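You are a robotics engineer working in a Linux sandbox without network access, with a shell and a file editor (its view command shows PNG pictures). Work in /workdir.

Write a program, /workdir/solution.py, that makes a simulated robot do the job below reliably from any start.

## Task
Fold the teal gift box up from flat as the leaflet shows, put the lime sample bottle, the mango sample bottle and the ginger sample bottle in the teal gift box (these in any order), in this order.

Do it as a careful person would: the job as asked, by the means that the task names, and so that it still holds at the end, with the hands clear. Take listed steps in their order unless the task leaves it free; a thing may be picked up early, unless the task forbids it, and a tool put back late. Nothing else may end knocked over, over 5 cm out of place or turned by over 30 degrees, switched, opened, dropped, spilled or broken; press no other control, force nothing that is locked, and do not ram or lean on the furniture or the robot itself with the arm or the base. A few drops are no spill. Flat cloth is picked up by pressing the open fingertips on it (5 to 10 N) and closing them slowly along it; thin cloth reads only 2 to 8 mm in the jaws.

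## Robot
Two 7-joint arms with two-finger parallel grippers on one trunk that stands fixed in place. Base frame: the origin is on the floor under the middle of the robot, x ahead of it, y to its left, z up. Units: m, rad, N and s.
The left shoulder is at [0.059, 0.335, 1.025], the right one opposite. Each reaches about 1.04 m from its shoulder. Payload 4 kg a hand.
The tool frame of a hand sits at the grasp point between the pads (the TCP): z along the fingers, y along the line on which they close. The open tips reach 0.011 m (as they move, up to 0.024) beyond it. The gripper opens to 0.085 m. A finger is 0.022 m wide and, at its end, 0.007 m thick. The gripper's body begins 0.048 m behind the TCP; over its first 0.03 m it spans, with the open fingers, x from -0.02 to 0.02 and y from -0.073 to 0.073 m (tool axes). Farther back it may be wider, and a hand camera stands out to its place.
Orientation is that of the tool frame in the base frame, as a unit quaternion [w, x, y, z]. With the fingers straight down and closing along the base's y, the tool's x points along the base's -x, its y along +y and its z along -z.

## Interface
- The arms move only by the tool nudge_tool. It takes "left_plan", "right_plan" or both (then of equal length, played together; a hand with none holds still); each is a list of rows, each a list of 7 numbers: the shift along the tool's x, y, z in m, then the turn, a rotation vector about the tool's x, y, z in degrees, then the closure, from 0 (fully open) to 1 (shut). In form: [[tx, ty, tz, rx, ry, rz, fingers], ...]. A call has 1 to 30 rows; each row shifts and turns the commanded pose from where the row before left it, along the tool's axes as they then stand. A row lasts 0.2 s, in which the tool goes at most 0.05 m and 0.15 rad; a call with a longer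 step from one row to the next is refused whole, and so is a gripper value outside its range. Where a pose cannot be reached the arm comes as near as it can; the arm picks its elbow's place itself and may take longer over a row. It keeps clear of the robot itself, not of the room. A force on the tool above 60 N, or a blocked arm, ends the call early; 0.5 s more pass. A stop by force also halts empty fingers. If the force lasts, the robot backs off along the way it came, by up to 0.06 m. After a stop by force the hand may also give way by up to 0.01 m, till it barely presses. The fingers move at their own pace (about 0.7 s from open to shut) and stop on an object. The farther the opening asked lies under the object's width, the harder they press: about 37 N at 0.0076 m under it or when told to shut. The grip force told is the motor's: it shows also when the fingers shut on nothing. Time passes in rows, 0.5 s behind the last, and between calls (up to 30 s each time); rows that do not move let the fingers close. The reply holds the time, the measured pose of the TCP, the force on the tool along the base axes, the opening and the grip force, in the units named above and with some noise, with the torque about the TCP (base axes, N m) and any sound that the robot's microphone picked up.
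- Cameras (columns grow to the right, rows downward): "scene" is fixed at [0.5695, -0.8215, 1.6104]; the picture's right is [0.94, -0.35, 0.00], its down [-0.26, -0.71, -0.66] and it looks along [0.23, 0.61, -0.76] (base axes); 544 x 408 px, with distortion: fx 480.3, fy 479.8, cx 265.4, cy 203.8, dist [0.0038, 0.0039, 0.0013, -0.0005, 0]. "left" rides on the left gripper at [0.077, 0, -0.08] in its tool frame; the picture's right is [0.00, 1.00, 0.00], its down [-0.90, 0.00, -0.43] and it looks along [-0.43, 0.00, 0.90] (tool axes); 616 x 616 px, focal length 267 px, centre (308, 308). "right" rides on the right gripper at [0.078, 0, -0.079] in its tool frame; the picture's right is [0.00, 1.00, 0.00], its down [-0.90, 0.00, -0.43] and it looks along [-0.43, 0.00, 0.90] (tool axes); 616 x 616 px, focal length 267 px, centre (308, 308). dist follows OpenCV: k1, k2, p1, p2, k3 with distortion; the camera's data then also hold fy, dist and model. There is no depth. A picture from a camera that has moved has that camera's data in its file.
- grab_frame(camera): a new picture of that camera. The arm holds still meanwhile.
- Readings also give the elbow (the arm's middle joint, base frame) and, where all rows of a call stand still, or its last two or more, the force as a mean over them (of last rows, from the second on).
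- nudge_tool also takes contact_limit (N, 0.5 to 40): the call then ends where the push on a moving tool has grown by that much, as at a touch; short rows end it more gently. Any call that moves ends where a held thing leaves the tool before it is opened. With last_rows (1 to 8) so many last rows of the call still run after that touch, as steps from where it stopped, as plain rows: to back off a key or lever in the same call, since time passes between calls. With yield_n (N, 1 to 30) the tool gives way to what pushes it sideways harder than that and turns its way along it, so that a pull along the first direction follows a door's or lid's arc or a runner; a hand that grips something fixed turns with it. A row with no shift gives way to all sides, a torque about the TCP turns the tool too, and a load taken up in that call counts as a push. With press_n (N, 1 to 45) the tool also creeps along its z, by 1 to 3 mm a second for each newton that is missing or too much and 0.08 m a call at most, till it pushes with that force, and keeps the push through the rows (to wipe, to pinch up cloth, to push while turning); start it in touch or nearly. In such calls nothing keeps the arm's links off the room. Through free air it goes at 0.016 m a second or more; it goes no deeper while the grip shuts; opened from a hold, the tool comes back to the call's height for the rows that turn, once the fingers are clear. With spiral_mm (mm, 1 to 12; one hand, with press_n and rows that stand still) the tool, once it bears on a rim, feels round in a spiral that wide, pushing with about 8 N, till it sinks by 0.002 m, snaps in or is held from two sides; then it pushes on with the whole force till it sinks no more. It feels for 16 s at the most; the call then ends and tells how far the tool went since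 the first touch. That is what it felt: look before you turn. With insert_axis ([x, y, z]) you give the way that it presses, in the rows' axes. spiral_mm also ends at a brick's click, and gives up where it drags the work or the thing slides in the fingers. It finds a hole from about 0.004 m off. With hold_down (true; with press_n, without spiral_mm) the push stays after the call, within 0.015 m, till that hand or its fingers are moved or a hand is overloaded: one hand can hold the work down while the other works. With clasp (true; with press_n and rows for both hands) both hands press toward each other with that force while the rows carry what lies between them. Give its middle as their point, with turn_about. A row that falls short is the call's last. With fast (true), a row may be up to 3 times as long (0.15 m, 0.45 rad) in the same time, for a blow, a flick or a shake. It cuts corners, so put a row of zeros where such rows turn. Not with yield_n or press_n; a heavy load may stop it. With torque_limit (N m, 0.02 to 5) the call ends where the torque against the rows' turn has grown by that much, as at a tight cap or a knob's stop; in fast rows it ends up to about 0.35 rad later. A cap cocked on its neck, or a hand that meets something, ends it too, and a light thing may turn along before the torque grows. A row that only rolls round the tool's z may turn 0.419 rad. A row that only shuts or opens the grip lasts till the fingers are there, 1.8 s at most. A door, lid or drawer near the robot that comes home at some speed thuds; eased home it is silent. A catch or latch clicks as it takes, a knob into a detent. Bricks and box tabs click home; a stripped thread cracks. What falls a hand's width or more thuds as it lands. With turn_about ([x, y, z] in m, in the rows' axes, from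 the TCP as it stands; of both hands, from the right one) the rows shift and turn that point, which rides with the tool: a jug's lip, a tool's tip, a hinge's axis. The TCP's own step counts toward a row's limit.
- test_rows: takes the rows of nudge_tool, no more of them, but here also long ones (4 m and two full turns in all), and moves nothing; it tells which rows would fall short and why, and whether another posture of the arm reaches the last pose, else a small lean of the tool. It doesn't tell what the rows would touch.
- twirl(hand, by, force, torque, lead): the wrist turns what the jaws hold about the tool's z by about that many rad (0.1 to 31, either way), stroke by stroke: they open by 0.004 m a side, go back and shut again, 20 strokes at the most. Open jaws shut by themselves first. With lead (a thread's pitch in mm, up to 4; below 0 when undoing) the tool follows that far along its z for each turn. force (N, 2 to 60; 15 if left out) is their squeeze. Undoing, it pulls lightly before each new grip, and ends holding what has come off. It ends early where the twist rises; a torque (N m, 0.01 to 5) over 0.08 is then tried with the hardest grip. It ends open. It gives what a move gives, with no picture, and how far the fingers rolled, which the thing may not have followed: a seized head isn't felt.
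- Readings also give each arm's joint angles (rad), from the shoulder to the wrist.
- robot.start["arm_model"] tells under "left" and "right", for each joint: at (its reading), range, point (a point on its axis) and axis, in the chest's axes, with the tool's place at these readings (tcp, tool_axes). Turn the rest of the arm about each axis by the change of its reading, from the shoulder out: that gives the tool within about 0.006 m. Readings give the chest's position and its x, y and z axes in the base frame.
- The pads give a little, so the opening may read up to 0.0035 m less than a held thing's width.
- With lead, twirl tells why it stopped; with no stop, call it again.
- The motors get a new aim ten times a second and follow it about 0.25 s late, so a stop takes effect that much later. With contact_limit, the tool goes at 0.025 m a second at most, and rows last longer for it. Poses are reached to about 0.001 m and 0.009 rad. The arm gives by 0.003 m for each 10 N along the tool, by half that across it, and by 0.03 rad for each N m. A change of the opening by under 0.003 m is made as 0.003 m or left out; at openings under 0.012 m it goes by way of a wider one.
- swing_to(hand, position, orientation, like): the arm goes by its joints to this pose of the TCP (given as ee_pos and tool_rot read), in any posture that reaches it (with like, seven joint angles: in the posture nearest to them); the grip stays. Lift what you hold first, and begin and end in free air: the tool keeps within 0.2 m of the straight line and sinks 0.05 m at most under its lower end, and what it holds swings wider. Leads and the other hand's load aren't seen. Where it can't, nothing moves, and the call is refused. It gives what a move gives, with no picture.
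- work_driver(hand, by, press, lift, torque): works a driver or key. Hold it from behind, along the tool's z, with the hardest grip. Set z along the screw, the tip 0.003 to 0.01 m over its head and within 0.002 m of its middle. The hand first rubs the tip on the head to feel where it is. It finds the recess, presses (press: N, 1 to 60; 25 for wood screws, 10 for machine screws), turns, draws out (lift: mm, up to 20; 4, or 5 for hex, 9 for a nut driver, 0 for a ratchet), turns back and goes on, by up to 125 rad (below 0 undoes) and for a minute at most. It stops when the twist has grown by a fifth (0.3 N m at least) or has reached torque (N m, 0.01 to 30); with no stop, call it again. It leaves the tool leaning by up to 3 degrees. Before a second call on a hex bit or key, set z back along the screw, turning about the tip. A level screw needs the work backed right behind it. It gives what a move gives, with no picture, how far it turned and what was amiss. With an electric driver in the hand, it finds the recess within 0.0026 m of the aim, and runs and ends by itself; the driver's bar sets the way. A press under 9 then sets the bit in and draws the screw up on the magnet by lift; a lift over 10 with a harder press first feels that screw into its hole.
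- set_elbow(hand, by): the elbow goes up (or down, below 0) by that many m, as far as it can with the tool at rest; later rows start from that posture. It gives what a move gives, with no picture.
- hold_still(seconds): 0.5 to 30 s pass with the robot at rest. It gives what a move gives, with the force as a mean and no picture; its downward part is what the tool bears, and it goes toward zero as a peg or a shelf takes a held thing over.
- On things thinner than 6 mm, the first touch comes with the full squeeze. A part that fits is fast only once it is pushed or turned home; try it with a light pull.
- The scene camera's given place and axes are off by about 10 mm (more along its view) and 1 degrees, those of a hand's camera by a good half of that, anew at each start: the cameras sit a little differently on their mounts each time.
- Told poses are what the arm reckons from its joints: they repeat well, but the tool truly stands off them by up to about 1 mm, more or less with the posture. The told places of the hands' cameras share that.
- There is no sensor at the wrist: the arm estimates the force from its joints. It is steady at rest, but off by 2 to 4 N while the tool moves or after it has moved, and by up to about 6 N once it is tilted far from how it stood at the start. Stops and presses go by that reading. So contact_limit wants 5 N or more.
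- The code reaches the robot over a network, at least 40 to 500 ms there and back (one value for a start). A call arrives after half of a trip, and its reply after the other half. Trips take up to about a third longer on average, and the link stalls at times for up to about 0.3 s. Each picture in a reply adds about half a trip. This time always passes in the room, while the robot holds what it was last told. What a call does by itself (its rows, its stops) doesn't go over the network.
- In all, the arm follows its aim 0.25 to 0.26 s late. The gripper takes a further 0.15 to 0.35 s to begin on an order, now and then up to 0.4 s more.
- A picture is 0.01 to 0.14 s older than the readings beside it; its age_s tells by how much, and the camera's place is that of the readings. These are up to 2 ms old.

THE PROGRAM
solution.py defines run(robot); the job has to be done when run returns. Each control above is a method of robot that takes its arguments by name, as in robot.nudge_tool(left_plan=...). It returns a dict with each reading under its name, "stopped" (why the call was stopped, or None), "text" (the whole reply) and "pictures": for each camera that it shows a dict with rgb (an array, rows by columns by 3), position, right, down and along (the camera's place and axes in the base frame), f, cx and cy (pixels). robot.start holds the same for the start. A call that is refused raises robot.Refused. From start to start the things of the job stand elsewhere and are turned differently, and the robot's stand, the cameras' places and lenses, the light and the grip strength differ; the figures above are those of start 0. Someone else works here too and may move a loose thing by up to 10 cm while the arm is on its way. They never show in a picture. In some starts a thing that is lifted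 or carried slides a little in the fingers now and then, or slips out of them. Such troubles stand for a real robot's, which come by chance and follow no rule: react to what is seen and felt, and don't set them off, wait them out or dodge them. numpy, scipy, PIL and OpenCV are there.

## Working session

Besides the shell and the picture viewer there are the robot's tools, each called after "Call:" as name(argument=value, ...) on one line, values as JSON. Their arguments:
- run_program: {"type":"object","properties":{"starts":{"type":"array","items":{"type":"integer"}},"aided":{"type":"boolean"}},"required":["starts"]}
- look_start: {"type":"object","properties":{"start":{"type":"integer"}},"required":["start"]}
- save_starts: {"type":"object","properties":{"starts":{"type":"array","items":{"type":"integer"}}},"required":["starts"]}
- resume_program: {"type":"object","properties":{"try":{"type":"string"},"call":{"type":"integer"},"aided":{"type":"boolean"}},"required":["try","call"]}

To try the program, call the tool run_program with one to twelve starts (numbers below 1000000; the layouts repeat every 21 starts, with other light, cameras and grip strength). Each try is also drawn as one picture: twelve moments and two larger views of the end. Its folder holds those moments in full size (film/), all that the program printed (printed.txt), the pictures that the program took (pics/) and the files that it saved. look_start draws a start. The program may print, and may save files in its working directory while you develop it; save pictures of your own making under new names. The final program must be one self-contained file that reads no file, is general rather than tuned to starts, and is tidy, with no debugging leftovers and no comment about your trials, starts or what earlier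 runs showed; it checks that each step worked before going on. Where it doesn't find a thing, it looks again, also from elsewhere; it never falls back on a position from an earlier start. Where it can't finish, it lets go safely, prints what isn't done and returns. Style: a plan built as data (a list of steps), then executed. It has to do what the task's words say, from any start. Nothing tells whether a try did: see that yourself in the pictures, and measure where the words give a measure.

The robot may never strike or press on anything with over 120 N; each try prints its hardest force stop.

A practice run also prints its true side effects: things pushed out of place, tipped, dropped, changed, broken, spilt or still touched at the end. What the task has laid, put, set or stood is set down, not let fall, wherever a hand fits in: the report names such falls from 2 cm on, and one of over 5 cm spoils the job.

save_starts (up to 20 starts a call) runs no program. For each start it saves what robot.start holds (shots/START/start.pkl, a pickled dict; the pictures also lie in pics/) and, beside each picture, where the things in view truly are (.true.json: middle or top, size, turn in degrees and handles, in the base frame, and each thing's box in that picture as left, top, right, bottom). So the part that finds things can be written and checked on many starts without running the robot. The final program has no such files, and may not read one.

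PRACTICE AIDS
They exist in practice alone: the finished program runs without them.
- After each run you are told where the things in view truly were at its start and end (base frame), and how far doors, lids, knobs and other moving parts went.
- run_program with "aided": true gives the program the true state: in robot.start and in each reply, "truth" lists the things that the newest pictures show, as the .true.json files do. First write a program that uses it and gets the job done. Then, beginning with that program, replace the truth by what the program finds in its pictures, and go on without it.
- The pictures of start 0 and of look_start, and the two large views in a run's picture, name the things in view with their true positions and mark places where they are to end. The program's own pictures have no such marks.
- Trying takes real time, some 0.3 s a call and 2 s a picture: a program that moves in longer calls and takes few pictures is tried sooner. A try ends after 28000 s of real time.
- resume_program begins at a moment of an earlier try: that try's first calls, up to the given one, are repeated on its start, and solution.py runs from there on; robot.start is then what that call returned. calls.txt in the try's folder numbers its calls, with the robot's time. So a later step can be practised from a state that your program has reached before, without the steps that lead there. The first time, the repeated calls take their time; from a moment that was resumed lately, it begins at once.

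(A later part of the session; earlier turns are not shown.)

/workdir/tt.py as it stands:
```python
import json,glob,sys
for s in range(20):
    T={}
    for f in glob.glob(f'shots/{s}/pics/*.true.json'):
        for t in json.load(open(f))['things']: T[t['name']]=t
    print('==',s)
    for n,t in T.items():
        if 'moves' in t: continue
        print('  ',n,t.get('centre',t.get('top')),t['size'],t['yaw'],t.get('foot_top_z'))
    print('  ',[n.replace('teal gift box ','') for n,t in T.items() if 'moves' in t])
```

View /workdir/v/a.png

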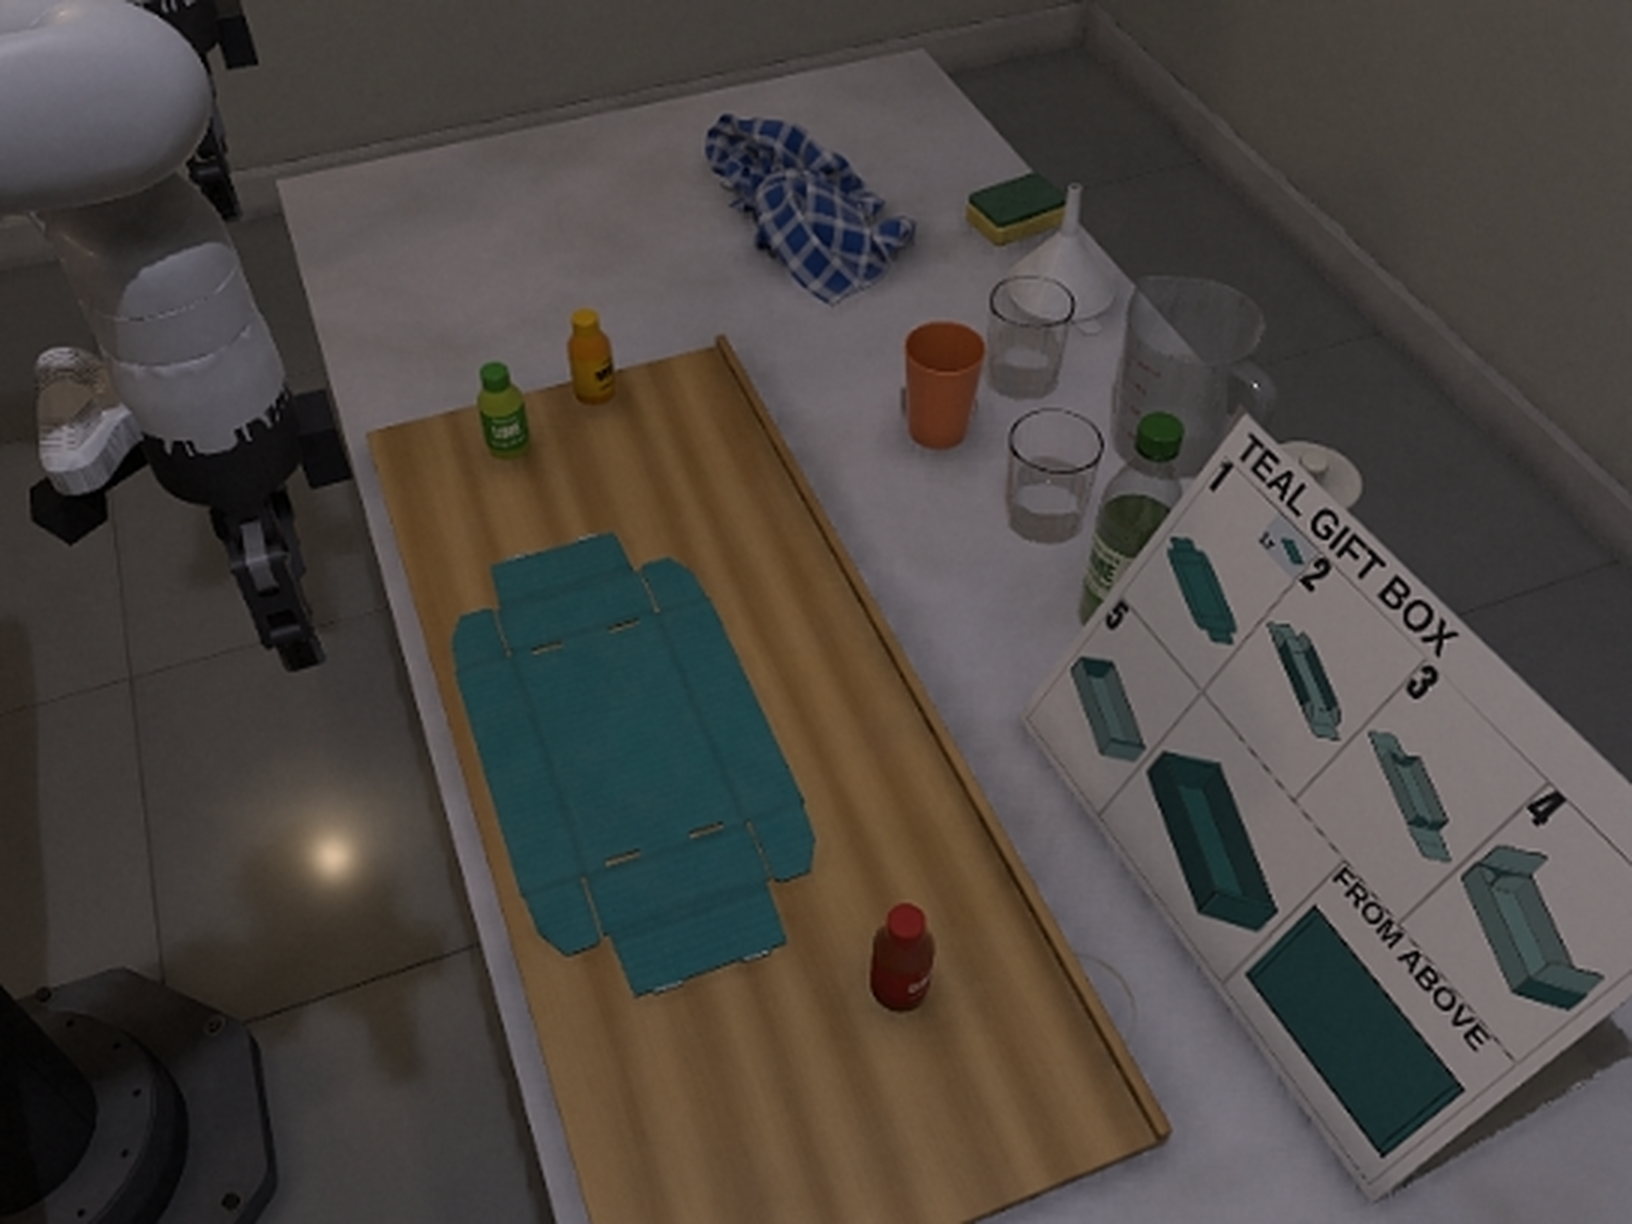

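View /workdir/v/b.png

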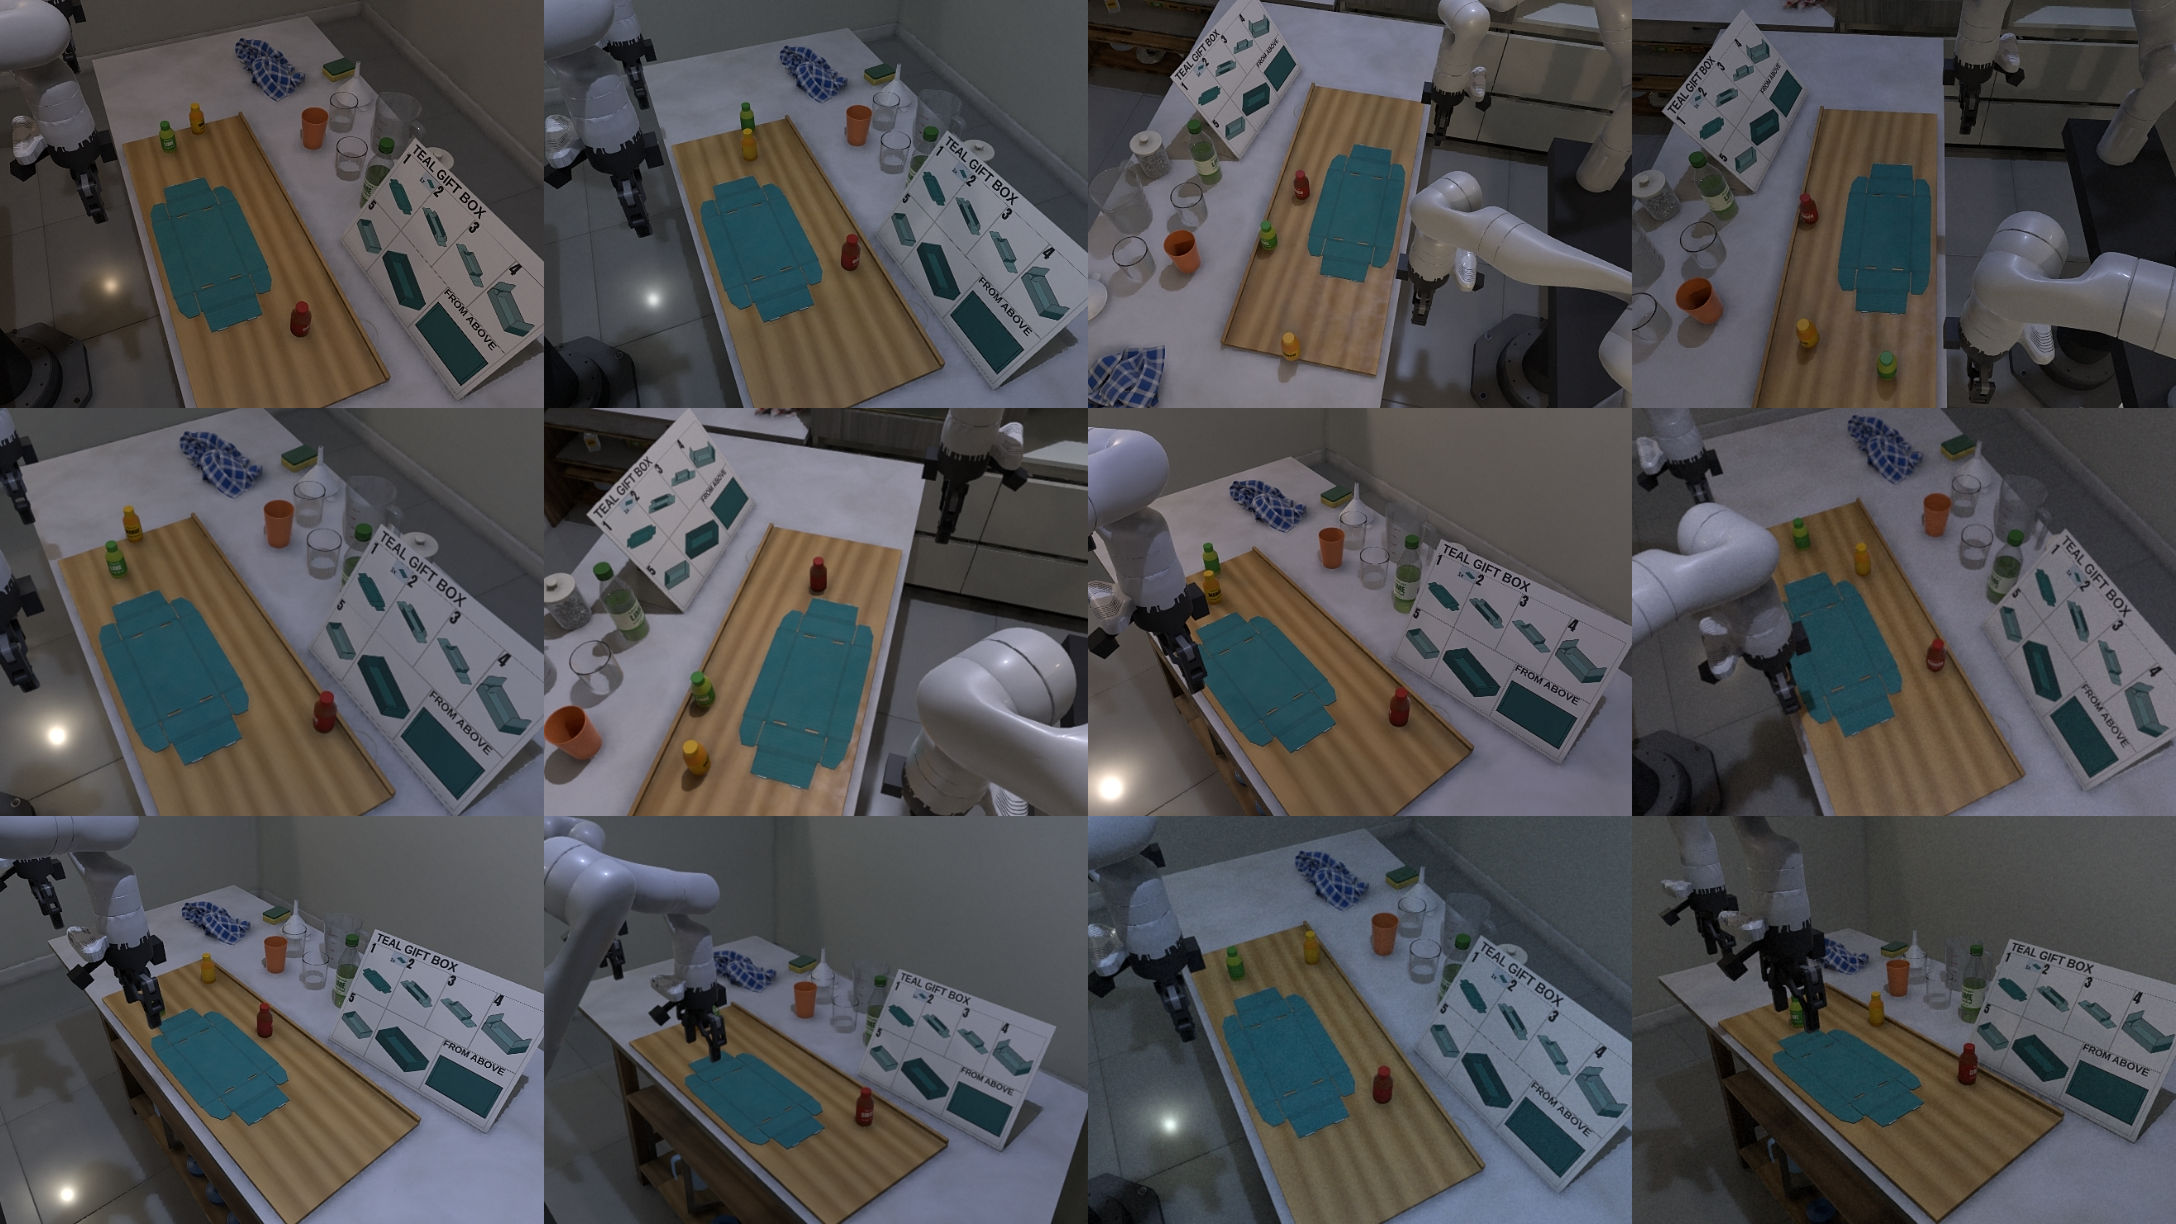

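View /workdir/v/c.png

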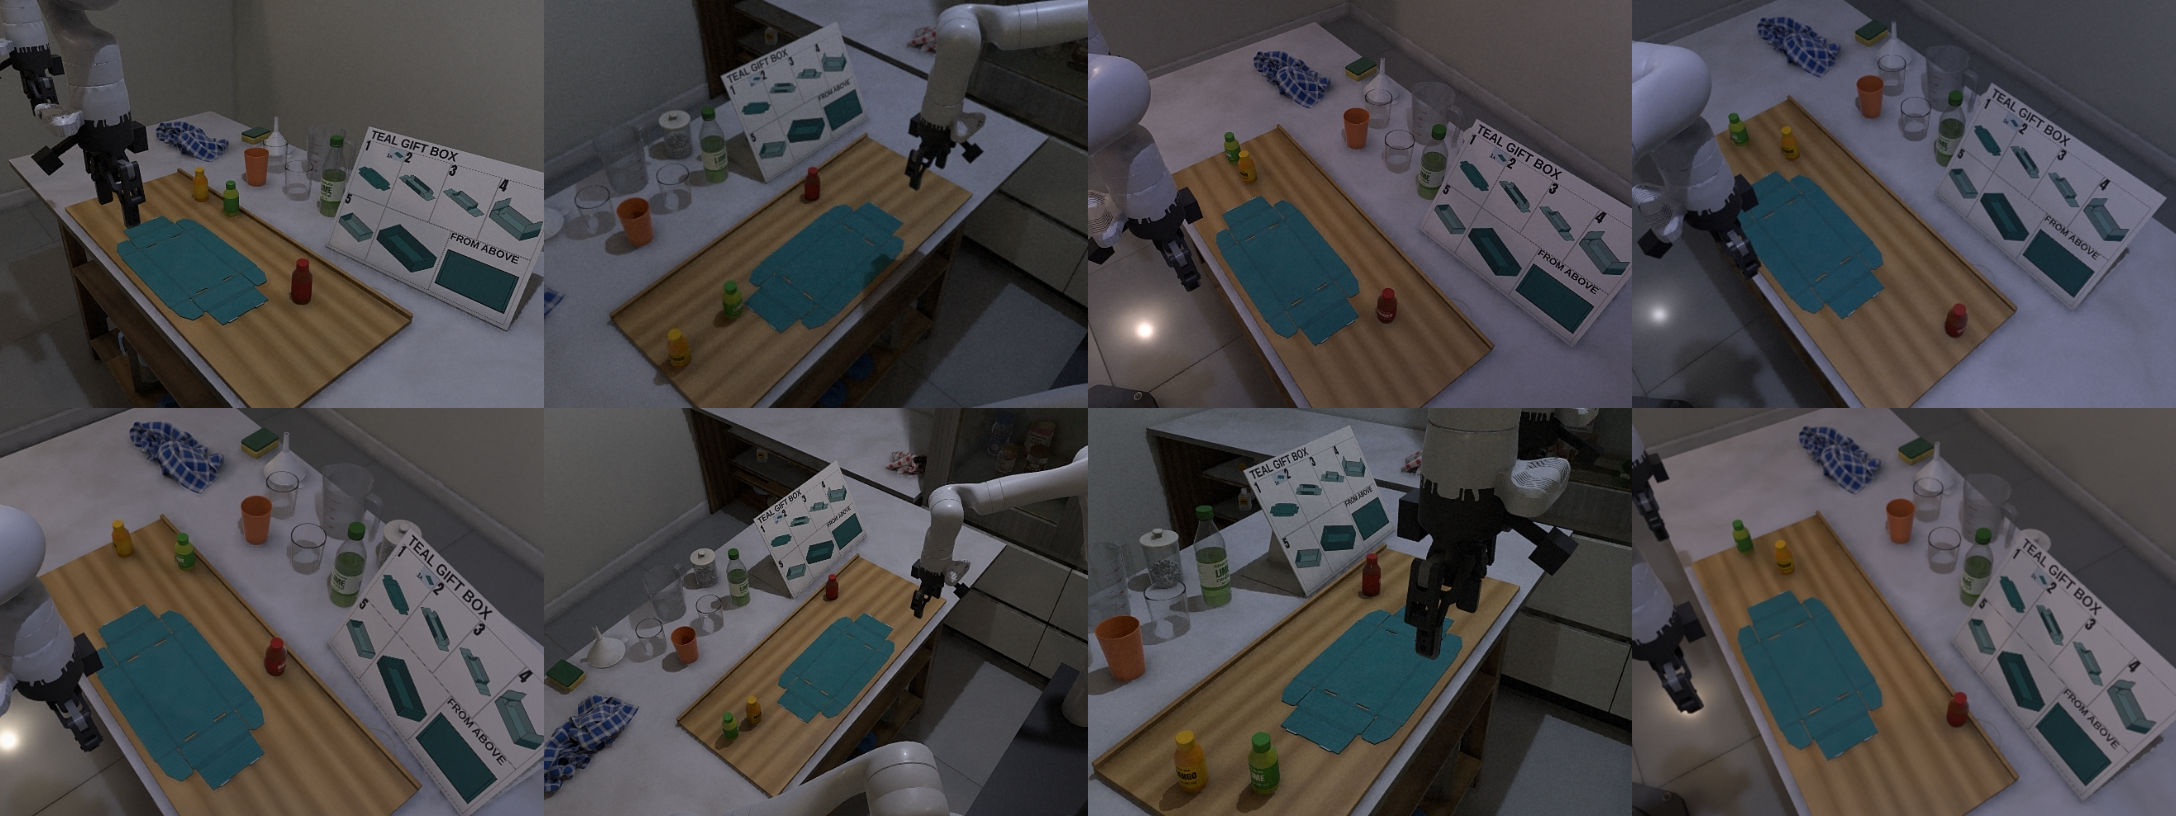

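```bash
cd /workdir; python3 - <<'E'
import json,glob
T={}
for s in (0,4,18,14):
    for f in glob.glob(f'shots/{s}/pics/*.true.json'):
        for t in json.load(open(f))['things']: T[t['name']]=t
for n,t in T.items():
    t.pop('box',None); print(t)
import pickle
for s in range(20):
    d=pickle.load(open(f'shots/{s}/start.pkl','rb'))
    print(s,d['left_ee_pos'],d['right_ee_pos'],d['left_tool_rot'],d['chest position'],d['pictures']['scene']['position'],d['pictures']['left']['f'],d['pictures']['right']['f'],d['pictures']['left']['rgb'].shape, d['pictures']['left'].get('dist'))
E
cat > solution.py <<'E'
import numpy as np, os
from scipy.spatial.transform import Rotation as Rot
def q2R(q): return Rot.from_quat([q[1],q[2],q[3],q[0]]).as_matrix()
DOWN=np.diag([-1.,1,-1])
def rz(a): return Rot.from_euler('z',a,degrees=True).as_matrix()
def ry(a): return Rot.from_euler('y',a,degrees=True).as_matrix()
def rx(a): return Rot.from_euler('x',a,degrees=True).as_matrix()
def run(robot):
    print(os.getcwd(), os.listdir('.'), os.path.exists('/workdir/tt.py'))
    st={'r':robot.start}
    def go(h,p,R,c=0):
        r=st['r']; p0=np.array(r[h+'_ee_pos']); R0=q2R(r[h+'_tool_rot'])
        rv=Rot.from_matrix(R0.T@R).as_rotvec(); d=np.array(p)-p0
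        n=int(max(np.linalg.norm(d)/0.045,np.linalg.norm(rv)/0.14))+1
        rows=[];Rc=R0
        for i in range(n):
            rows.append([*(Rc.T@d/n),*np.degrees(rv/n),c]); Rc=Rc@Rot.from_rotvec(rv/n).as_matrix()
        r=robot.nudge_tool(**{h+'_plan':[[float(x) for x in w] for w in rows]}); st['r']=r
        print('goal',p,'\n',r['text'], list(r['pictures']), [k for k in r])
    go('right',[0.72,-0.165,0.92],DOWN)
    robot.grab_frame(camera='right')
    go('right',[0.70,-0.29,0.80],DOWN)
    robot.grab_frame(camera='right')
    go('right',[0.80,-0.36,0.95],rz(-25)@ry(-25)@DOWN)
    robot.grab_frame(camera='right')
    go('right',[0.6,-0.3,0.95],DOWN)
    go('left',[0.6,0.05,0.80],rx(-60)@DOWN)
    robot.grab_frame(camera='left')
    robot.grab_frame(camera='scene')
E
```

```text
{'name': 'teal gift box', 'centre': [0.675, -0.165, 0.723], 'size': [0.226, 0.123, 0.003], 'yaw': -90.0, 'tilt': 0, 'foot_top_z': [0.722, 0.725]}
{'name': 'lime sample bottle', 'centre': [0.738, 0.211, 0.768], 'size': [0.04, 0.04, 0.092], 'yaw': -76.0, 'tilt': 0, 'foot_top_z': [0.722, 0.814]}
{'name': 'teal gift box inside', 'top': [0.679, -0.165, 0.725], 'size': [0.182, 0.096], 'yaw': -90.0}
{'name': 'mango sample bottle', 'centre': [0.736, 0.122, 0.768], 'size': [0.04, 0.04, 0.092], 'yaw': -81.0, 'tilt': 0, 'foot_top_z': [0.722, 0.814]}
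{'name': 'ginger sample bottle', 'centre': [0.779, -0.41, 0.768], 'size': [0.04, 0.04, 0.092], 'yaw': -58.0, 'tilt': 0, 'foot_top_z': [0.722, 0.814]}
{'name': 'teal gift box front wall', 'centre': [0.589, -0.165, 0.723], 'moves': 'turns', 'axis': [0.0, 1.0, 0.0], 'pivot': [0.613, -0.165, 0.723], 'now': 0.0, 'shut_open': [90.0, 0.0]}
{'name': 'teal gift box right front ear', 'centre': [0.591, -0.302, 0.723], 'handles': [[0.595, -0.325, 0.723]], 'moves': 'turns', 'axis': [-1.0, 0.0, 0.0], 'pivot': [0.589, -0.275, 0.723], 'now': 0.0, 'shut_open': [90.0, 0.0]}
{'name': 'teal gift box right outer wall', 'centre': [0.675, -0.303, 0.723], 'moves': 'turns', 'axis': [-1.0, 0.0, 0.0], 'pivot': [0.675, -0.279, 0.723], 'now': 0.0, 'shut_open': [90.0, 0.0]}
{'name': 'teal gift box right wall top', 'centre': [0.675, -0.33, 0.723], 'moves': 'turns', 'axis': [-1.0, 0.0, 0.0], 'pivot': [0.675, -0.327, 0.723], 'now': 0.0, 'shut_open': [90.0, 0.0]}
{'name': 'teal gift box right inner wall', 'centre': [0.675, -0.357, 0.723], 'handles': [[0.675, -0.373, 0.723]], 'moves': 'turns', 'axis': [-1.0, 0.0, 0.0], 'pivot': [0.675, -0.333, 0.723], 'now': 0.0, 'shut_open': [90.0, 0.0]}
{'name': 'teal gift box left front ear', 'centre': [0.591, -0.028, 0.723], 'handles': [[0.595, -0.006, 0.723]], 'moves': 'turns', 'axis': [1.0, 0.0, 0.0], 'pivot': [0.589, -0.055, 0.723], 'now': 0.0, 'shut_open': [90.0, 0.0]}
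{'name': 'teal gift box left inner wall', 'centre': [0.675, 0.026, 0.723], 'handles': [[0.675, 0.042, 0.723]], 'moves': 'turns', 'axis': [1.0, 0.0, 0.0], 'pivot': [0.675, 0.003, 0.723], 'now': 0.0, 'shut_open': [90.0, 0.0]}
{'name': 'bamboo board', 'centre': [0.73, -0.165, 0.722], 'size': [0.86, 0.36, 0.024], 'yaw': -90.0, 'tilt': 0, 'foot_top_z': [0.71, 0.734]}
{'name': 'teal gift box left outer wall', 'centre': [0.675, -0.028, 0.723], 'moves': 'turns', 'axis': [1.0, 0.0, 0.0], 'pivot': [0.675, -0.052, 0.723], 'now': 0.0, 'shut_open': [90.0, 0.0]}
{'name': 'teal gift box left wall top', 'centre': [0.675, 0.0, 0.723], 'moves': 'turns', 'axis': [1.0, 0.0, 0.0], 'pivot': [0.675, -0.004, 0.723], 'now': 0.0, 'shut_open': [90.0, 0.0]}
{'name': 'teal gift box back wall', 'centre': [0.761, -0.165, 0.723], 'moves': 'turns', 'axis': [0.0, -1.0, 0.0], 'pivot': [0.736, -0.165, 0.723], 'now': 0.0, 'shut_open': [90.0, 0.0]}
{'name': 'teal gift box left back ear', 'centre': [0.759, -0.028, 0.723], 'handles': [[0.755, -0.006, 0.723]], 'moves': 'turns', 'axis': [1.0, 0.0, 0.0], 'pivot': [0.761, -0.055, 0.723], 'now': 0.0, 'shut_open': [90.0, 0.0]}
{'name': 'teal gift box right back ear', 'centre': [0.759, -0.302, 0.723], 'handles': [[0.755, -0.325, 0.723]], 'moves': 'turns', 'axis': [-1.0, 0.0, 0.0], 'pivot': [0.761, -0.275, 0.723], 'now': 0.0, 'shut_open': [90.0, 0.0]}
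0 [0.5041, 0.2029, 1.0458] [0.4922, -0.2307, 1.037] [0.0, 0.0, 1.0, 0.0] [0.0001, 0.0001, 1.0248] [ 0.5695 -0.8215  1.6104] 267.4 267.4 (616, 616, 3) None
1 [0.5092, 0.19, 0.9668] [0.4639, -0.2837, 1.0602] [0.0, 0.0, 1.0, 0.0] [-0.0001, 0.0, 1.025] [ 0.5191 -0.8172  1.5656] 267.4 267.4 (616, 616, 3) None
2 [0.4913, 0.2317, 0.9822] [0.5028, -0.2047, 0.9809] [0.0, 0.0, 1.0, 0.001] [-0.0001, -0.0001, 1.0247] [0.5339 0.6775 1.9237] 267.4 267.4 (616, 616, 3) None
3 [0.518, 0.322, 0.9724] [0.5215, -0.1531, 1.0312] [0.001, 0.0, 1.0, 0.0] [0.0001, 0.0, 1.0248] [0.6275 0.5104 1.6474] 267.4 267.4 (616, 616, 3) None
4 [0.531, 0.1151, 0.9894] [0.4623, -0.2869, 1.0205] [0.0, 0.001, 1.0, 0.0] [0.0, 0.0, 1.0249] [ 0.5465 -0.8405  1.5892] 267.4 267.4 (616, 616, 3) None
5 [0.4559, 0.0622, 0.9882] [0.4852, -0.3976, 1.0528] [0.0, 0.0, 1.0, 0.0] [-0.0, 0.0, 1.0249] [0.5317 0.2484 1.6031] 267.4 267.4 (616, 616, 3) None
6 [0.4824, 0.2524, 1.006] [0.4891, -0.2367, 1.0374] [0.001, 0.0, 1.0, 0.0] [-0.0, -0.0, 1.0248] [ 0.3883 -0.7511  1.5781] 267.4 267.4 (616, 616, 3) None
7 [0.5204, 0.1532, 0.9703] [0.5476, -0.3058, 0.9837] [-0.002, 0.0, 1.0, 0.0] [-0.0, 0.0001, 1.0249] [ 0.5558 -0.6868  1.6633] 267.4 267.4 (616, 616, 3) None
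8 [0.4858, 0.2434, 1.0265] [0.5065, -0.1968, 1.013] [0.0, 0.0, 1.0, 0.0] [0.0003, -0.0001, 1.0248] [ 0.3063 -0.8224  1.4887] 267.4 267.4 (616, 616, 3) None
9 [0.499, 0.2147, 1.0009] [0.5002, -0.2133, 0.9817] [0.0, 0.0, 1.0, 0.0] [0.0003, 0.0, 1.0249] [ 0.051  -1.0661  1.5745] 267.4 267.4 (616, 616, 3) None
10 [0.5103, 0.1862, 0.9938] [0.4939, -0.2273, 1.0533] [0.0, 0.0, 1.0, 0.0] [-0.0, 0.0, 1.0248] [ 0.4976 -0.7963  1.5881] 267.4 267.4 (616, 616, 3) None
11 [0.5228, 0.1481, 0.9865] [0.4825, -0.2486, 1.0096] [0.0, 0.0, 1.0, 0.0] [-0.0, -0.0001, 1.0248] [ 0.1941 -0.8135  1.342 ] 267.4 267.4 (616, 616, 3) None
12 [0.516, 0.1709, 1.0269] [0.4774, -0.2604, 1.0051] [0.0, 0.0, 1.0, 0.0] [-0.0001, 0.0, 1.0248] [ 0.2423 -0.8799  1.3617] 267.4 267.4 (616, 616, 3) None
13 [0.3242, 0.5572, 1.0593] [0.5603, -0.2822, 0.9607] [0.0, 0.001, 1.0, 0.001] [-0.0, 0.0, 1.0248] [0.1469 0.5275 1.7253] 267.4 267.4 (616, 616, 3) None
14 [0.5079, 0.1925, 0.9956] [0.4653, -0.281, 1.0419] [-0.001, 0.0, 1.0, 0.0] [0.0, -0.0001, 1.0248] [ 0.4484 -0.7663  1.6464] 267.4 267.4 (616, 616, 3) None
15 [0.4166, 0.6417, 1.0333] [0.497, -0.2207, 1.0443] [0.0, 0.001, 1.0, 0.0] [-0.0, 0.0, 1.0247] [ 0.4276 -0.6591  1.6723] 267.4 267.4 (616, 616, 3) None
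16 [0.5048, 0.2024, 0.9712] [0.4865, -0.2432, 1.0279] [0.001, 0.0, 1.0, 0.0] [0.0, 0.0, 1.0246] [ 0.4694 -0.6472  1.6591] 267.4 267.4 (616, 616, 3) None
17 [0.4022, 0.6578, 0.9739] [0.4988, -0.2149, 0.9786] [0.0, 0.0, 1.0, 0.0] [0.0001, 0.0001, 1.0247] [0.0856 0.7427 2.049 ] 267.4 267.4 (616, 616, 3) None
18 [0.4474, 0.1088, 1.0647] [0.4925, -0.2293, 1.0468] [0.001, 0.0, 1.0, 0.0] [-0.0, 0.0, 1.0249] [0.2924 0.5307 1.3767] 267.4 267.4 (616, 616, 3) None
19 [0.5263, 0.1353, 1.0184] [0.4749, -0.2636, 1.0642] [0.0, 0.001, 1.0, 0.0] [0.0001, -0.0001, 1.0248] [ 0.5567 -0.7095  1.6747] 267.4 267.4 (616, 616, 3) None
```

Call:
run_program(starts=[0], aided=true)

```text
start 0: the program ran to its end; ended at 14 s after 10 calls; force stops 0; side effects: none; picture: runs/002_start0/film.png
truly, at the start (base frame, m): teal gift box middle [0.675, -0.165, 0.723], turned -90.0 degrees; lime sample bottle middle [0.672, 0.194, 0.768], turned -5.0 degrees; teal gift box inside top [0.679, -0.165, 0.725], turned -90.0 degrees; mango sample bottle middle [0.768, 0.238, 0.768], turned 52.0 degrees; ginger sample bottle middle [0.791, -0.437, 0.768], turned 42.0 degrees; teal gift box front wall middle [0.589, -0.165, 0.723], turned to 0.0 degrees (shut 90.0, open 0.0); teal gift box right front ear middle [0.591, -0.302, 0.723], turned to 0.0 degrees (shut 90.0, open 0.0); teal gift box right outer wall middle [0.675, -0.303, 0.723], turned to 0.0 degrees (shut 90.0, open 0.0); teal gift box right wall top middle [0.675, -0.33, 0.723], turned to 0.0 degrees (shut 90.0, open 0.0); teal gift box right inner wall middle [0.675, -0.357, 0.723], turned to 0.0 degrees (shut 90.0, open 0.0); teal gift box left front ear middle [0.591, -0.028, 0.723], turned to 0.0 degrees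 (shut 90.0, open 0.0); teal gift box left inner wall middle [0.675, 0.026, 0.723], turned to 0.0 degrees (shut 90.0, open 0.0); bamboo board middle [0.73, -0.165, 0.722], turned -90.0 degrees; teal gift box left outer wall middle [0.675, -0.028, 0.723], turned to 0.0 degrees (shut 90.0, open 0.0); teal gift box left wall top middle [0.675, 0.0, 0.723], turned to 0.0 degrees (shut 90.0, open 0.0); teal gift box back wall middle [0.761, -0.165, 0.723], turned to 0.0 degrees (shut 90.0, open 0.0)
truly, at the end (base frame, m): teal gift box middle [0.675, -0.165, 0.723], turned -90.0 degrees; teal gift box inside top [0.679, -0.165, 0.725], turned -90.0 degrees; mango sample bottle middle [0.768, 0.238, 0.768], turned 52.0 degrees; ginger sample bottle middle [0.791, -0.437, 0.768], turned 42.0 degrees; teal gift box left inner wall middle [0.675, 0.026, 0.723], turned to 0.0 degrees (shut 90.0, open 0.0); teal gift box left front ear middle [0.591, -0.028, 0.723], turned to 0.0 degrees (shut 90.0, open 0.0); teal gift box left wall top middle [0.675, 0.0, 0.723], turned to 0.0 degrees (shut 90.0, open 0.0); teal gift box left outer wall middle [0.675, -0.028, 0.723], turned to 0.0 degrees (shut 90.0, open 0.0); teal gift box left back ear middle [0.759, -0.028, 0.723], turned to 0.0 degrees (shut 90.0, open 0.0); teal gift box right front ear middle [0.591, -0.302, 0.723], turned to 0.0 degrees (shut 90.0, open 0.0); teal gift box front wall middle [0.589, -0.165, 0.723], turned to 0.0 degrees (shut 90.0, open 0.0); teal gift box right outer wall middle [0.675, -0.303, 0.723], turned to 0.0 degrees (shut 90.0, open 0.0); teal gift box right wall top middle [0.675, -0.33, 0.723], turned to 0.0 degrees (shut 90.0, open 0.0); teal gift box right inner wall middle [0.675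, -0.357, 0.723], turned to 0.0 degrees (shut 90.0, open 0.0); bamboo board middle [0.73, -0.165, 0.722], turned -90.0 degrees; teal gift box right back ear middle [0.759, -0.302, 0.723], turned to 0.0 degrees (shut 90.0, open 0.0)
truly, parts that move: teal gift box front wall turns from 90 (shut) to 0 (open) degrees: 0 at the start, 0 to 0 on the way, 0 at the end; teal gift box right front ear turns from 90 (shut) to 0 (open) degrees: 0 at the start, 0 to 0 on the way, 0 at the end; teal gift box right outer wall turns from 90 (shut) to 0 (open) degrees: 0 at the start, 0 to 0 on the way, 0 at the end; teal gift box right wall top turns from 90 (shut) to 0 (open) degrees: 0 at the start, 0 to 0 on the way, 0 at the end; teal gift box right inner wall turns from 90 (shut) to 0 (open) degrees: 0 at the start, 0 to 0 on the way, 0 at the end; teal gift box left front ear turns from 90 (shut) to 0 (open) degrees: 0 at the start, 0 to 0 on the way, 0 at the end; teal gift box left inner wall turns from 90 (shut) to 0 (open) degrees: 0 at the start, 0 to 0 on the way, 0 at the end; teal gift box left outer wall turns from 90 (shut) to 0 (open) degrees: 0 at the start, 0 to 0 on the way, 0 at the end
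tion', 'chest axes', 'truth', 'pictures']
goal [0.6, -0.3, 0.95] 
 time_s: 9.5
left_ee_pos: [0.5039, 0.2032, 1.0459]
left_tool_rot: [0.0, 0.0, 1.0, 0.0]
left_force: [0.2, 0.8, 2.8]
left_torque: [-0.09, -0.09, -0.05]
left_gripper_width: 0.0851
left_grip_force: 0.0
left_joint angles: [-0.166, 0.463, -0.707, 1.375, 0.297, 1.412, 2.608]
left_elbow: [0.2401, 0.367, 1.4031]
right_ee_pos: [0.599, -0.2999, 0.9488]
right_tool_rot: [0.006, -0.003, 1.0, -0.005]
right_force: [2.0, -0.2, 0.3]
right_torque: [0.12, 0.51, 0.02]
right_gripper_width: 0.0851
right_grip_force: 0.0
right_joint angles: [-0.337, 0.738, -0.77, 1.297, 0.522, 1.295, 2.712]
right_elbow: [0.3222, -0.4289, 1.3391]
right joints allow a turn about the tool's z of: [6.283, -0.524]
chest position: [0.0, 0.0001, 1.0248]
chest axes: [[1.0, 0.0, 0.0001], [0.0, 1.0, 0.0], [-0.0001, 0.0, 1.0]] [] ['stopped', 'text', 'time_s', 'left_ee_pos', 'left_tool_rot', 'left_force', 'left_torque', 'left_gripper_width', 'left_grip_force', 'left_joint angles', 'left_elbow', 'right_ee_pos', 'right_tool_rot', 'right_force', 'right_torque', 'right_gripper_width', 'right_grip_force', 'right_joint angles', 'right_elbow', "right joints allow a turn about the tool's z of", 'chest position', 'chest axes', 'truth', 'pictures']
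goal [0.6, 0.05, 0.8] 
 time_s: 12.2
left_ee_pos: [0.6003, 0.0499, 0.7999]
left_tool_rot: [-0.001, 0.0, 0.866, -0.5]
left_force: [1.2, -0.2, -0.5]
left_torque: [-0.22, 0.0, -0.18]
left_gripper_width: 0.0851
left_grip_force: 0.1
left_joint angles: [-0.546, 1.555, -1.279, 1.463, 0.443, 0.649, 2.92]
left_elbow: [0.4139, 0.5569, 1.038]
right_ee_pos: [0.5995, -0.2999, 0.9485]
right_tool_rot: [0.004, -0.003, 1.0, -0.004]
right_force: [1.0, 0.3, -0.1]
right_torque: [0.03, 0.25, -0.24]
right_gripper_width: 0.0851
right_grip_force: 0.1
right_joint angles: [-0.335, 0.744, -0.768, 1.29, 0.52, 1.302, 2.714]
right_elbow: [0.3229, -0.4289, 1.3379]
left joints allow a turn about the tool's z of: [0.524, -6.283]
chest position: [0.0001, 0.0001, 1.0248]
chest axes: [[1.0, 0.0, 0.0], [0.0, 1.0, 0.0], [0.0, 0.0, 1.0]] [] ['stopped', 'text', 'time_s', 'left_ee_pos', 'left_tool_rot', 'left_force', 'left_torque', 'left_gripper_width', 'left_grip_force', 'left_joint angles', 'left_elbow', 'right_ee_pos', 'right_tool_rot', 'right_force', 'right_torque', 'right_gripper_width', 'right_grip_force', 'right_joint angles', 'right_elbow', "left joints allow a turn about the tool's z of", 'chest position', 'chest axes', 'truth', 'pictures']
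```

```bash
cd /workdir; ls -R runs | head -60; head -30 runs/002_start0/printed.txt | cut -c1-300; cat runs/002_start0/calls.txt | cut -c1-200
```

```text
runs:
002_start0

runs/002_start0:
calls.txt
film
film.png
pics
printed.txt
solution.py

runs/002_start0/film:
00_0s.png
01_0s.png
02_7s.png
03_7s.png
04_7s.png
05_12s.png
06_12s.png
07_13s.png
08_13s.png
09_13s.png
10_14s.png
11_14s.png

runs/002_start0/pics:
000_left.json
000_left.png
000_right.json
000_right.png
000_scene.json
000_scene.png
002_right.json
002_right.png
004_right.json
004_right.png
007_right.json
007_right.png
011_left.json
011_left.png
012_scene.json
012_scene.png
/workdir/runs/002_start0 ['.link', 'solution.py', 'printed.txt', 'pics'] True
goal [0.72, -0.165, 0.92] 
 time_s: 2.0
left_ee_pos: [0.504, 0.2028, 1.0458]
left_tool_rot: [0.0, 0.0, 1.0, 0.0]
left_force: [-2.4, -0.1, 0.5]
left_torque: [0.18, -0.39, 0.11]
left_gripper_width: 0.0851
left_grip_force: 0.0
left_joint angles: [-0.164, 0.463, -0.707, 1.375, 0.298, 1.412, 2.606]
left_elbow: [0.2401, 0.367, 1.4031]
right_ee_pos: [0.72, -0.1645, 0.9198]
right_tool_rot: [-0.001, 0.001, 1.0, 0.0]
right_force: [1.0, -0.5, -0.9]
right_torque: [0.1, 0.34, -0.05]
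right_gripper_width: 0.0851
right_grip_force: 0.0
right_joint angles: [0.105, 1.124, -0.702, 0.499, 0.621, 1.623, 2.721]
right_elbow: [0.436, -0.2972, 1.2102]
right joints allow a turn about the tool's z of: [5.934, -0.349]
chest position: [0.0001, 0.0001, 1.0248]
chest axes: [[1.0, 0.0, 0.0], [0.0, 1.0, 0.0], [0.0, 0.0, 1.0]] [] ['stopped', 'text', 'time_s', 'left_ee_pos', 'left_tool_rot', 'left_force', 'left_torque', 'left_gripper_width', 'left_grip_force', 'left_joint angles', 'left_elbow', 'right_ee_pos', 'right_tool_rot', 'right_force', 'right_torque', '
goal [0.7, -0.29, 0.8] 
 time_s: 4.4
left_ee_pos: [0.5039, 0.2033, 1.0458]
left_tool_rot: [0.0, 0.0, 1.0, 0.0]
left_force: [-1.0, 1.2, 0.2]
left_torque: [-0.14, -0.16, 0.13]
left_gripper_width: 0.0851
left_grip_force: 0.1
1 2.0 s nudge_tool
2 2.5 s grab_frame
3 4.4 s nudge_tool
4 4.8 s grab_frame
5 7.0 s nudge_tool
6 7.4 s grab_frame
7 9.5 s nudge_tool
8 12.2 s nudge_tool
9 12.6 s grab_frame
10 13.3 s grab_frame
```

View /workdir/runs/002_start0/pics/002_right.png

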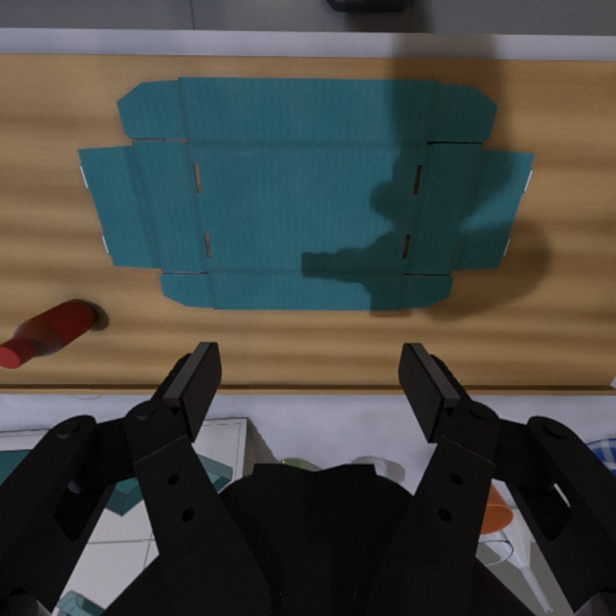

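View /workdir/runs/002_start0/pics/004_right.png

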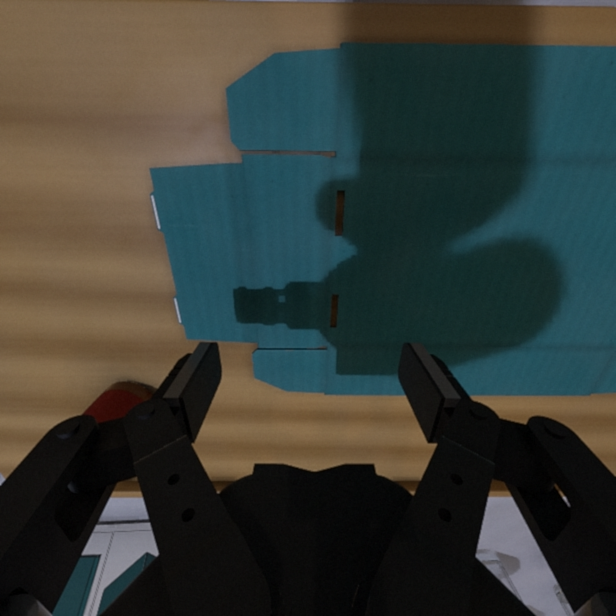

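View /workdir/runs/002_start0/pics/007_right.png

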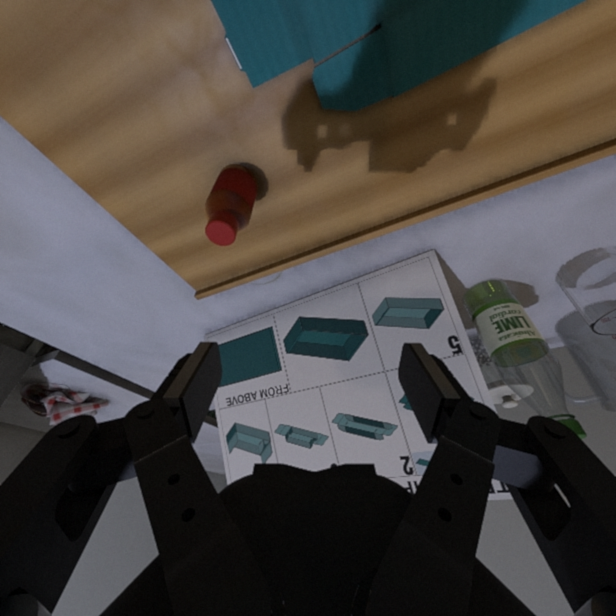

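View /workdir/runs/002_start0/pics/011_left.png

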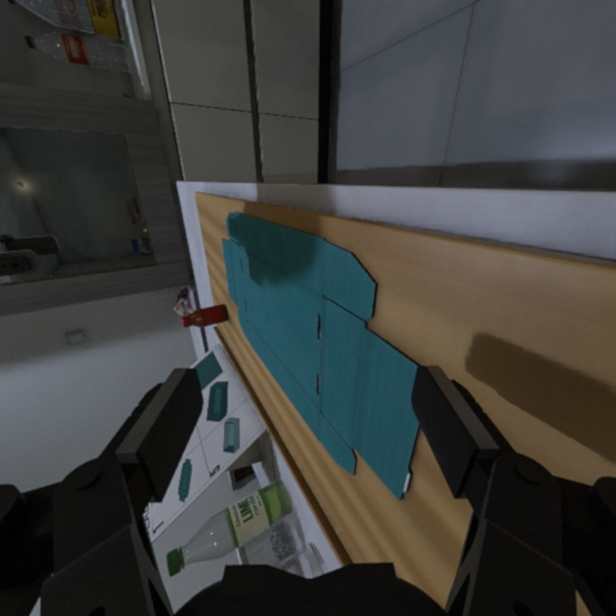

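View /workdir/runs/002_start0/film.png

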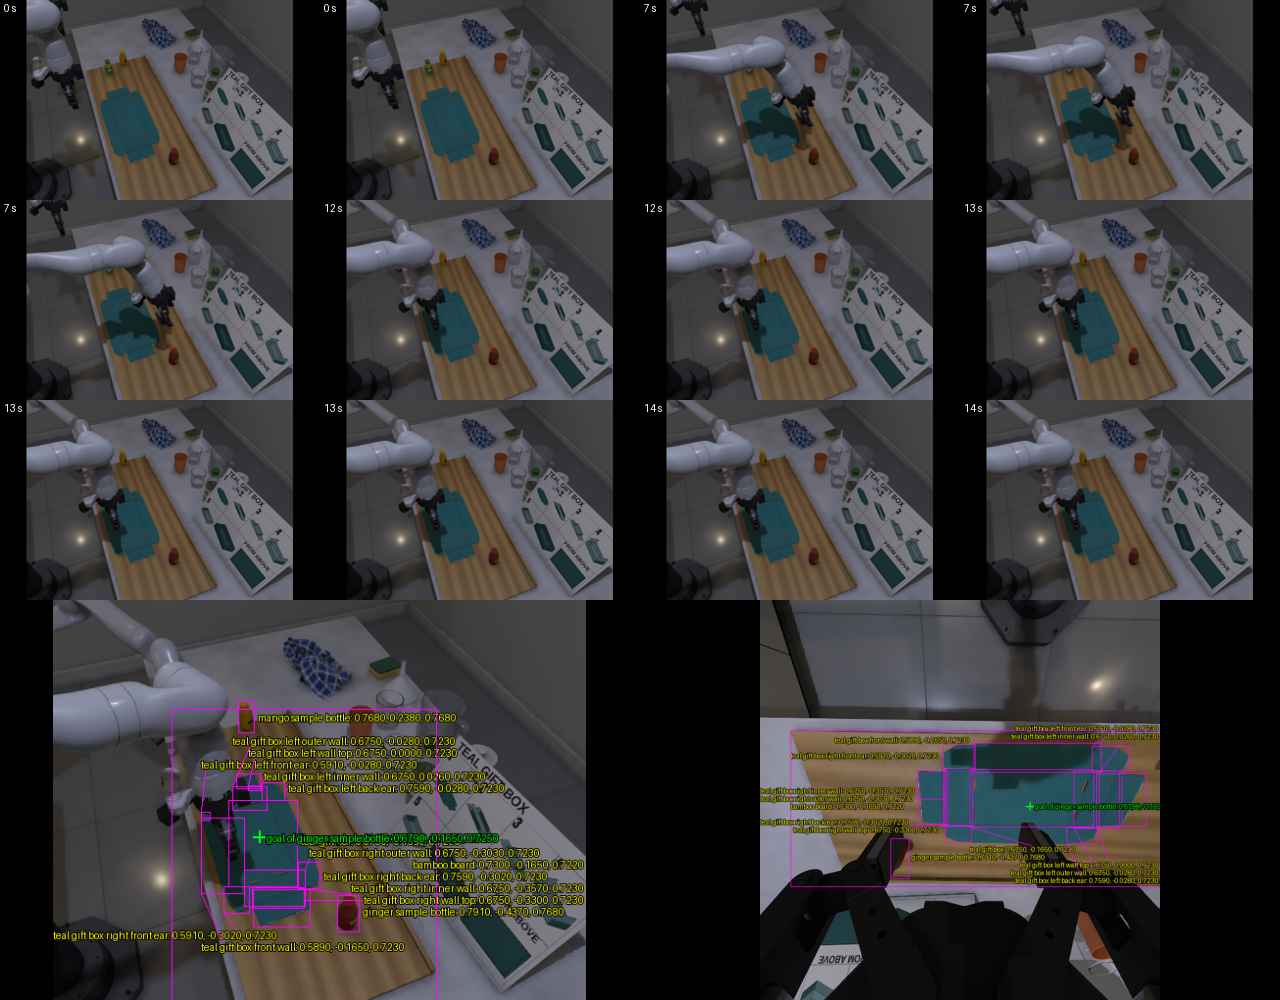

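```bash
cd /workdir; cat > vis.py <<'E'
import json,numpy as np,cv2
from PIL import Image
def load(p):
    c=json.load(open(p.replace('.png','.json')))
    c={k:(np.array(v) if isinstance(v,list) else v) for k,v in c.items()}
    c['rgb']=np.array(Image.open(p).convert('RGB')); return c
def proj(c,P):
    d=np.asarray(P)-c['position']; z=d@c['along']; x=d@c['right']/z; y=d@c['down']/z
    if 'dist' in c:
        k1,k2,p1,p2,k3=c['dist']; r2=x*x+y*y; s=1+k1*r2+k2*r2*r2+k3*r2**3
        x,y=x*s+2*p1*x*y+p2*(r2+2*x*x), y*s+p1*(r2+2*y*y)+2*p2*x*y
    return np.stack([c['cx']+c['f']*x,c['cy']+c.get('fy',c['f'])*y],-1)
def ortho(c,x0,x1,y0,y1,z,res):
    X,Y=np.meshgrid(np.arange(x0,x1,res),np.arange(y0,y1,res),indexing='ij')
    uv=proj(c,np.stack([X,Y,np.full_like(X,z)],-1)).astype(np.float32)-0.5
    return cv2.remap(c['rgb'],uv[...,0],uv[...,1],cv2.INTER_CUBIC)
E
python3 - <<'E'
from vis import *
c=load('runs/002_start0/pics/004_right.png')
res=0.0002
im=ortho(c,0.555,0.795,-0.395,-0.215,0.725,res)
im=np.clip(im*1.8,0,255).astype(np.uint8)
for i in range(0,im.shape[0],50):
    cv2.line(im,(0,i),(12,i),(255,255,255),1); cv2.putText(im,str(round((0.555+i*res-0.675)*1000)),(14,i+4),0,0.4,(255,255,255))
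for j in range(0,im.shape[1],50):
    cv2.line(im,(j,0),(j,12),(255,255,255),1); cv2.putText(im,str(round((-0.395+j*res+0.165)*1000)),(j-14,24),0,0.4,(255,255,255))
Image.fromarray(im).save('v/a.png')
im=Image.open('shots/12/pics/000_scene.png').crop((320,115,544,335)).resize((1120,1100),Image.LANCZOS).point(lambda v:min(255,v*1.6)); im.save('v/b.png')
E
```

```text
(no output)
```

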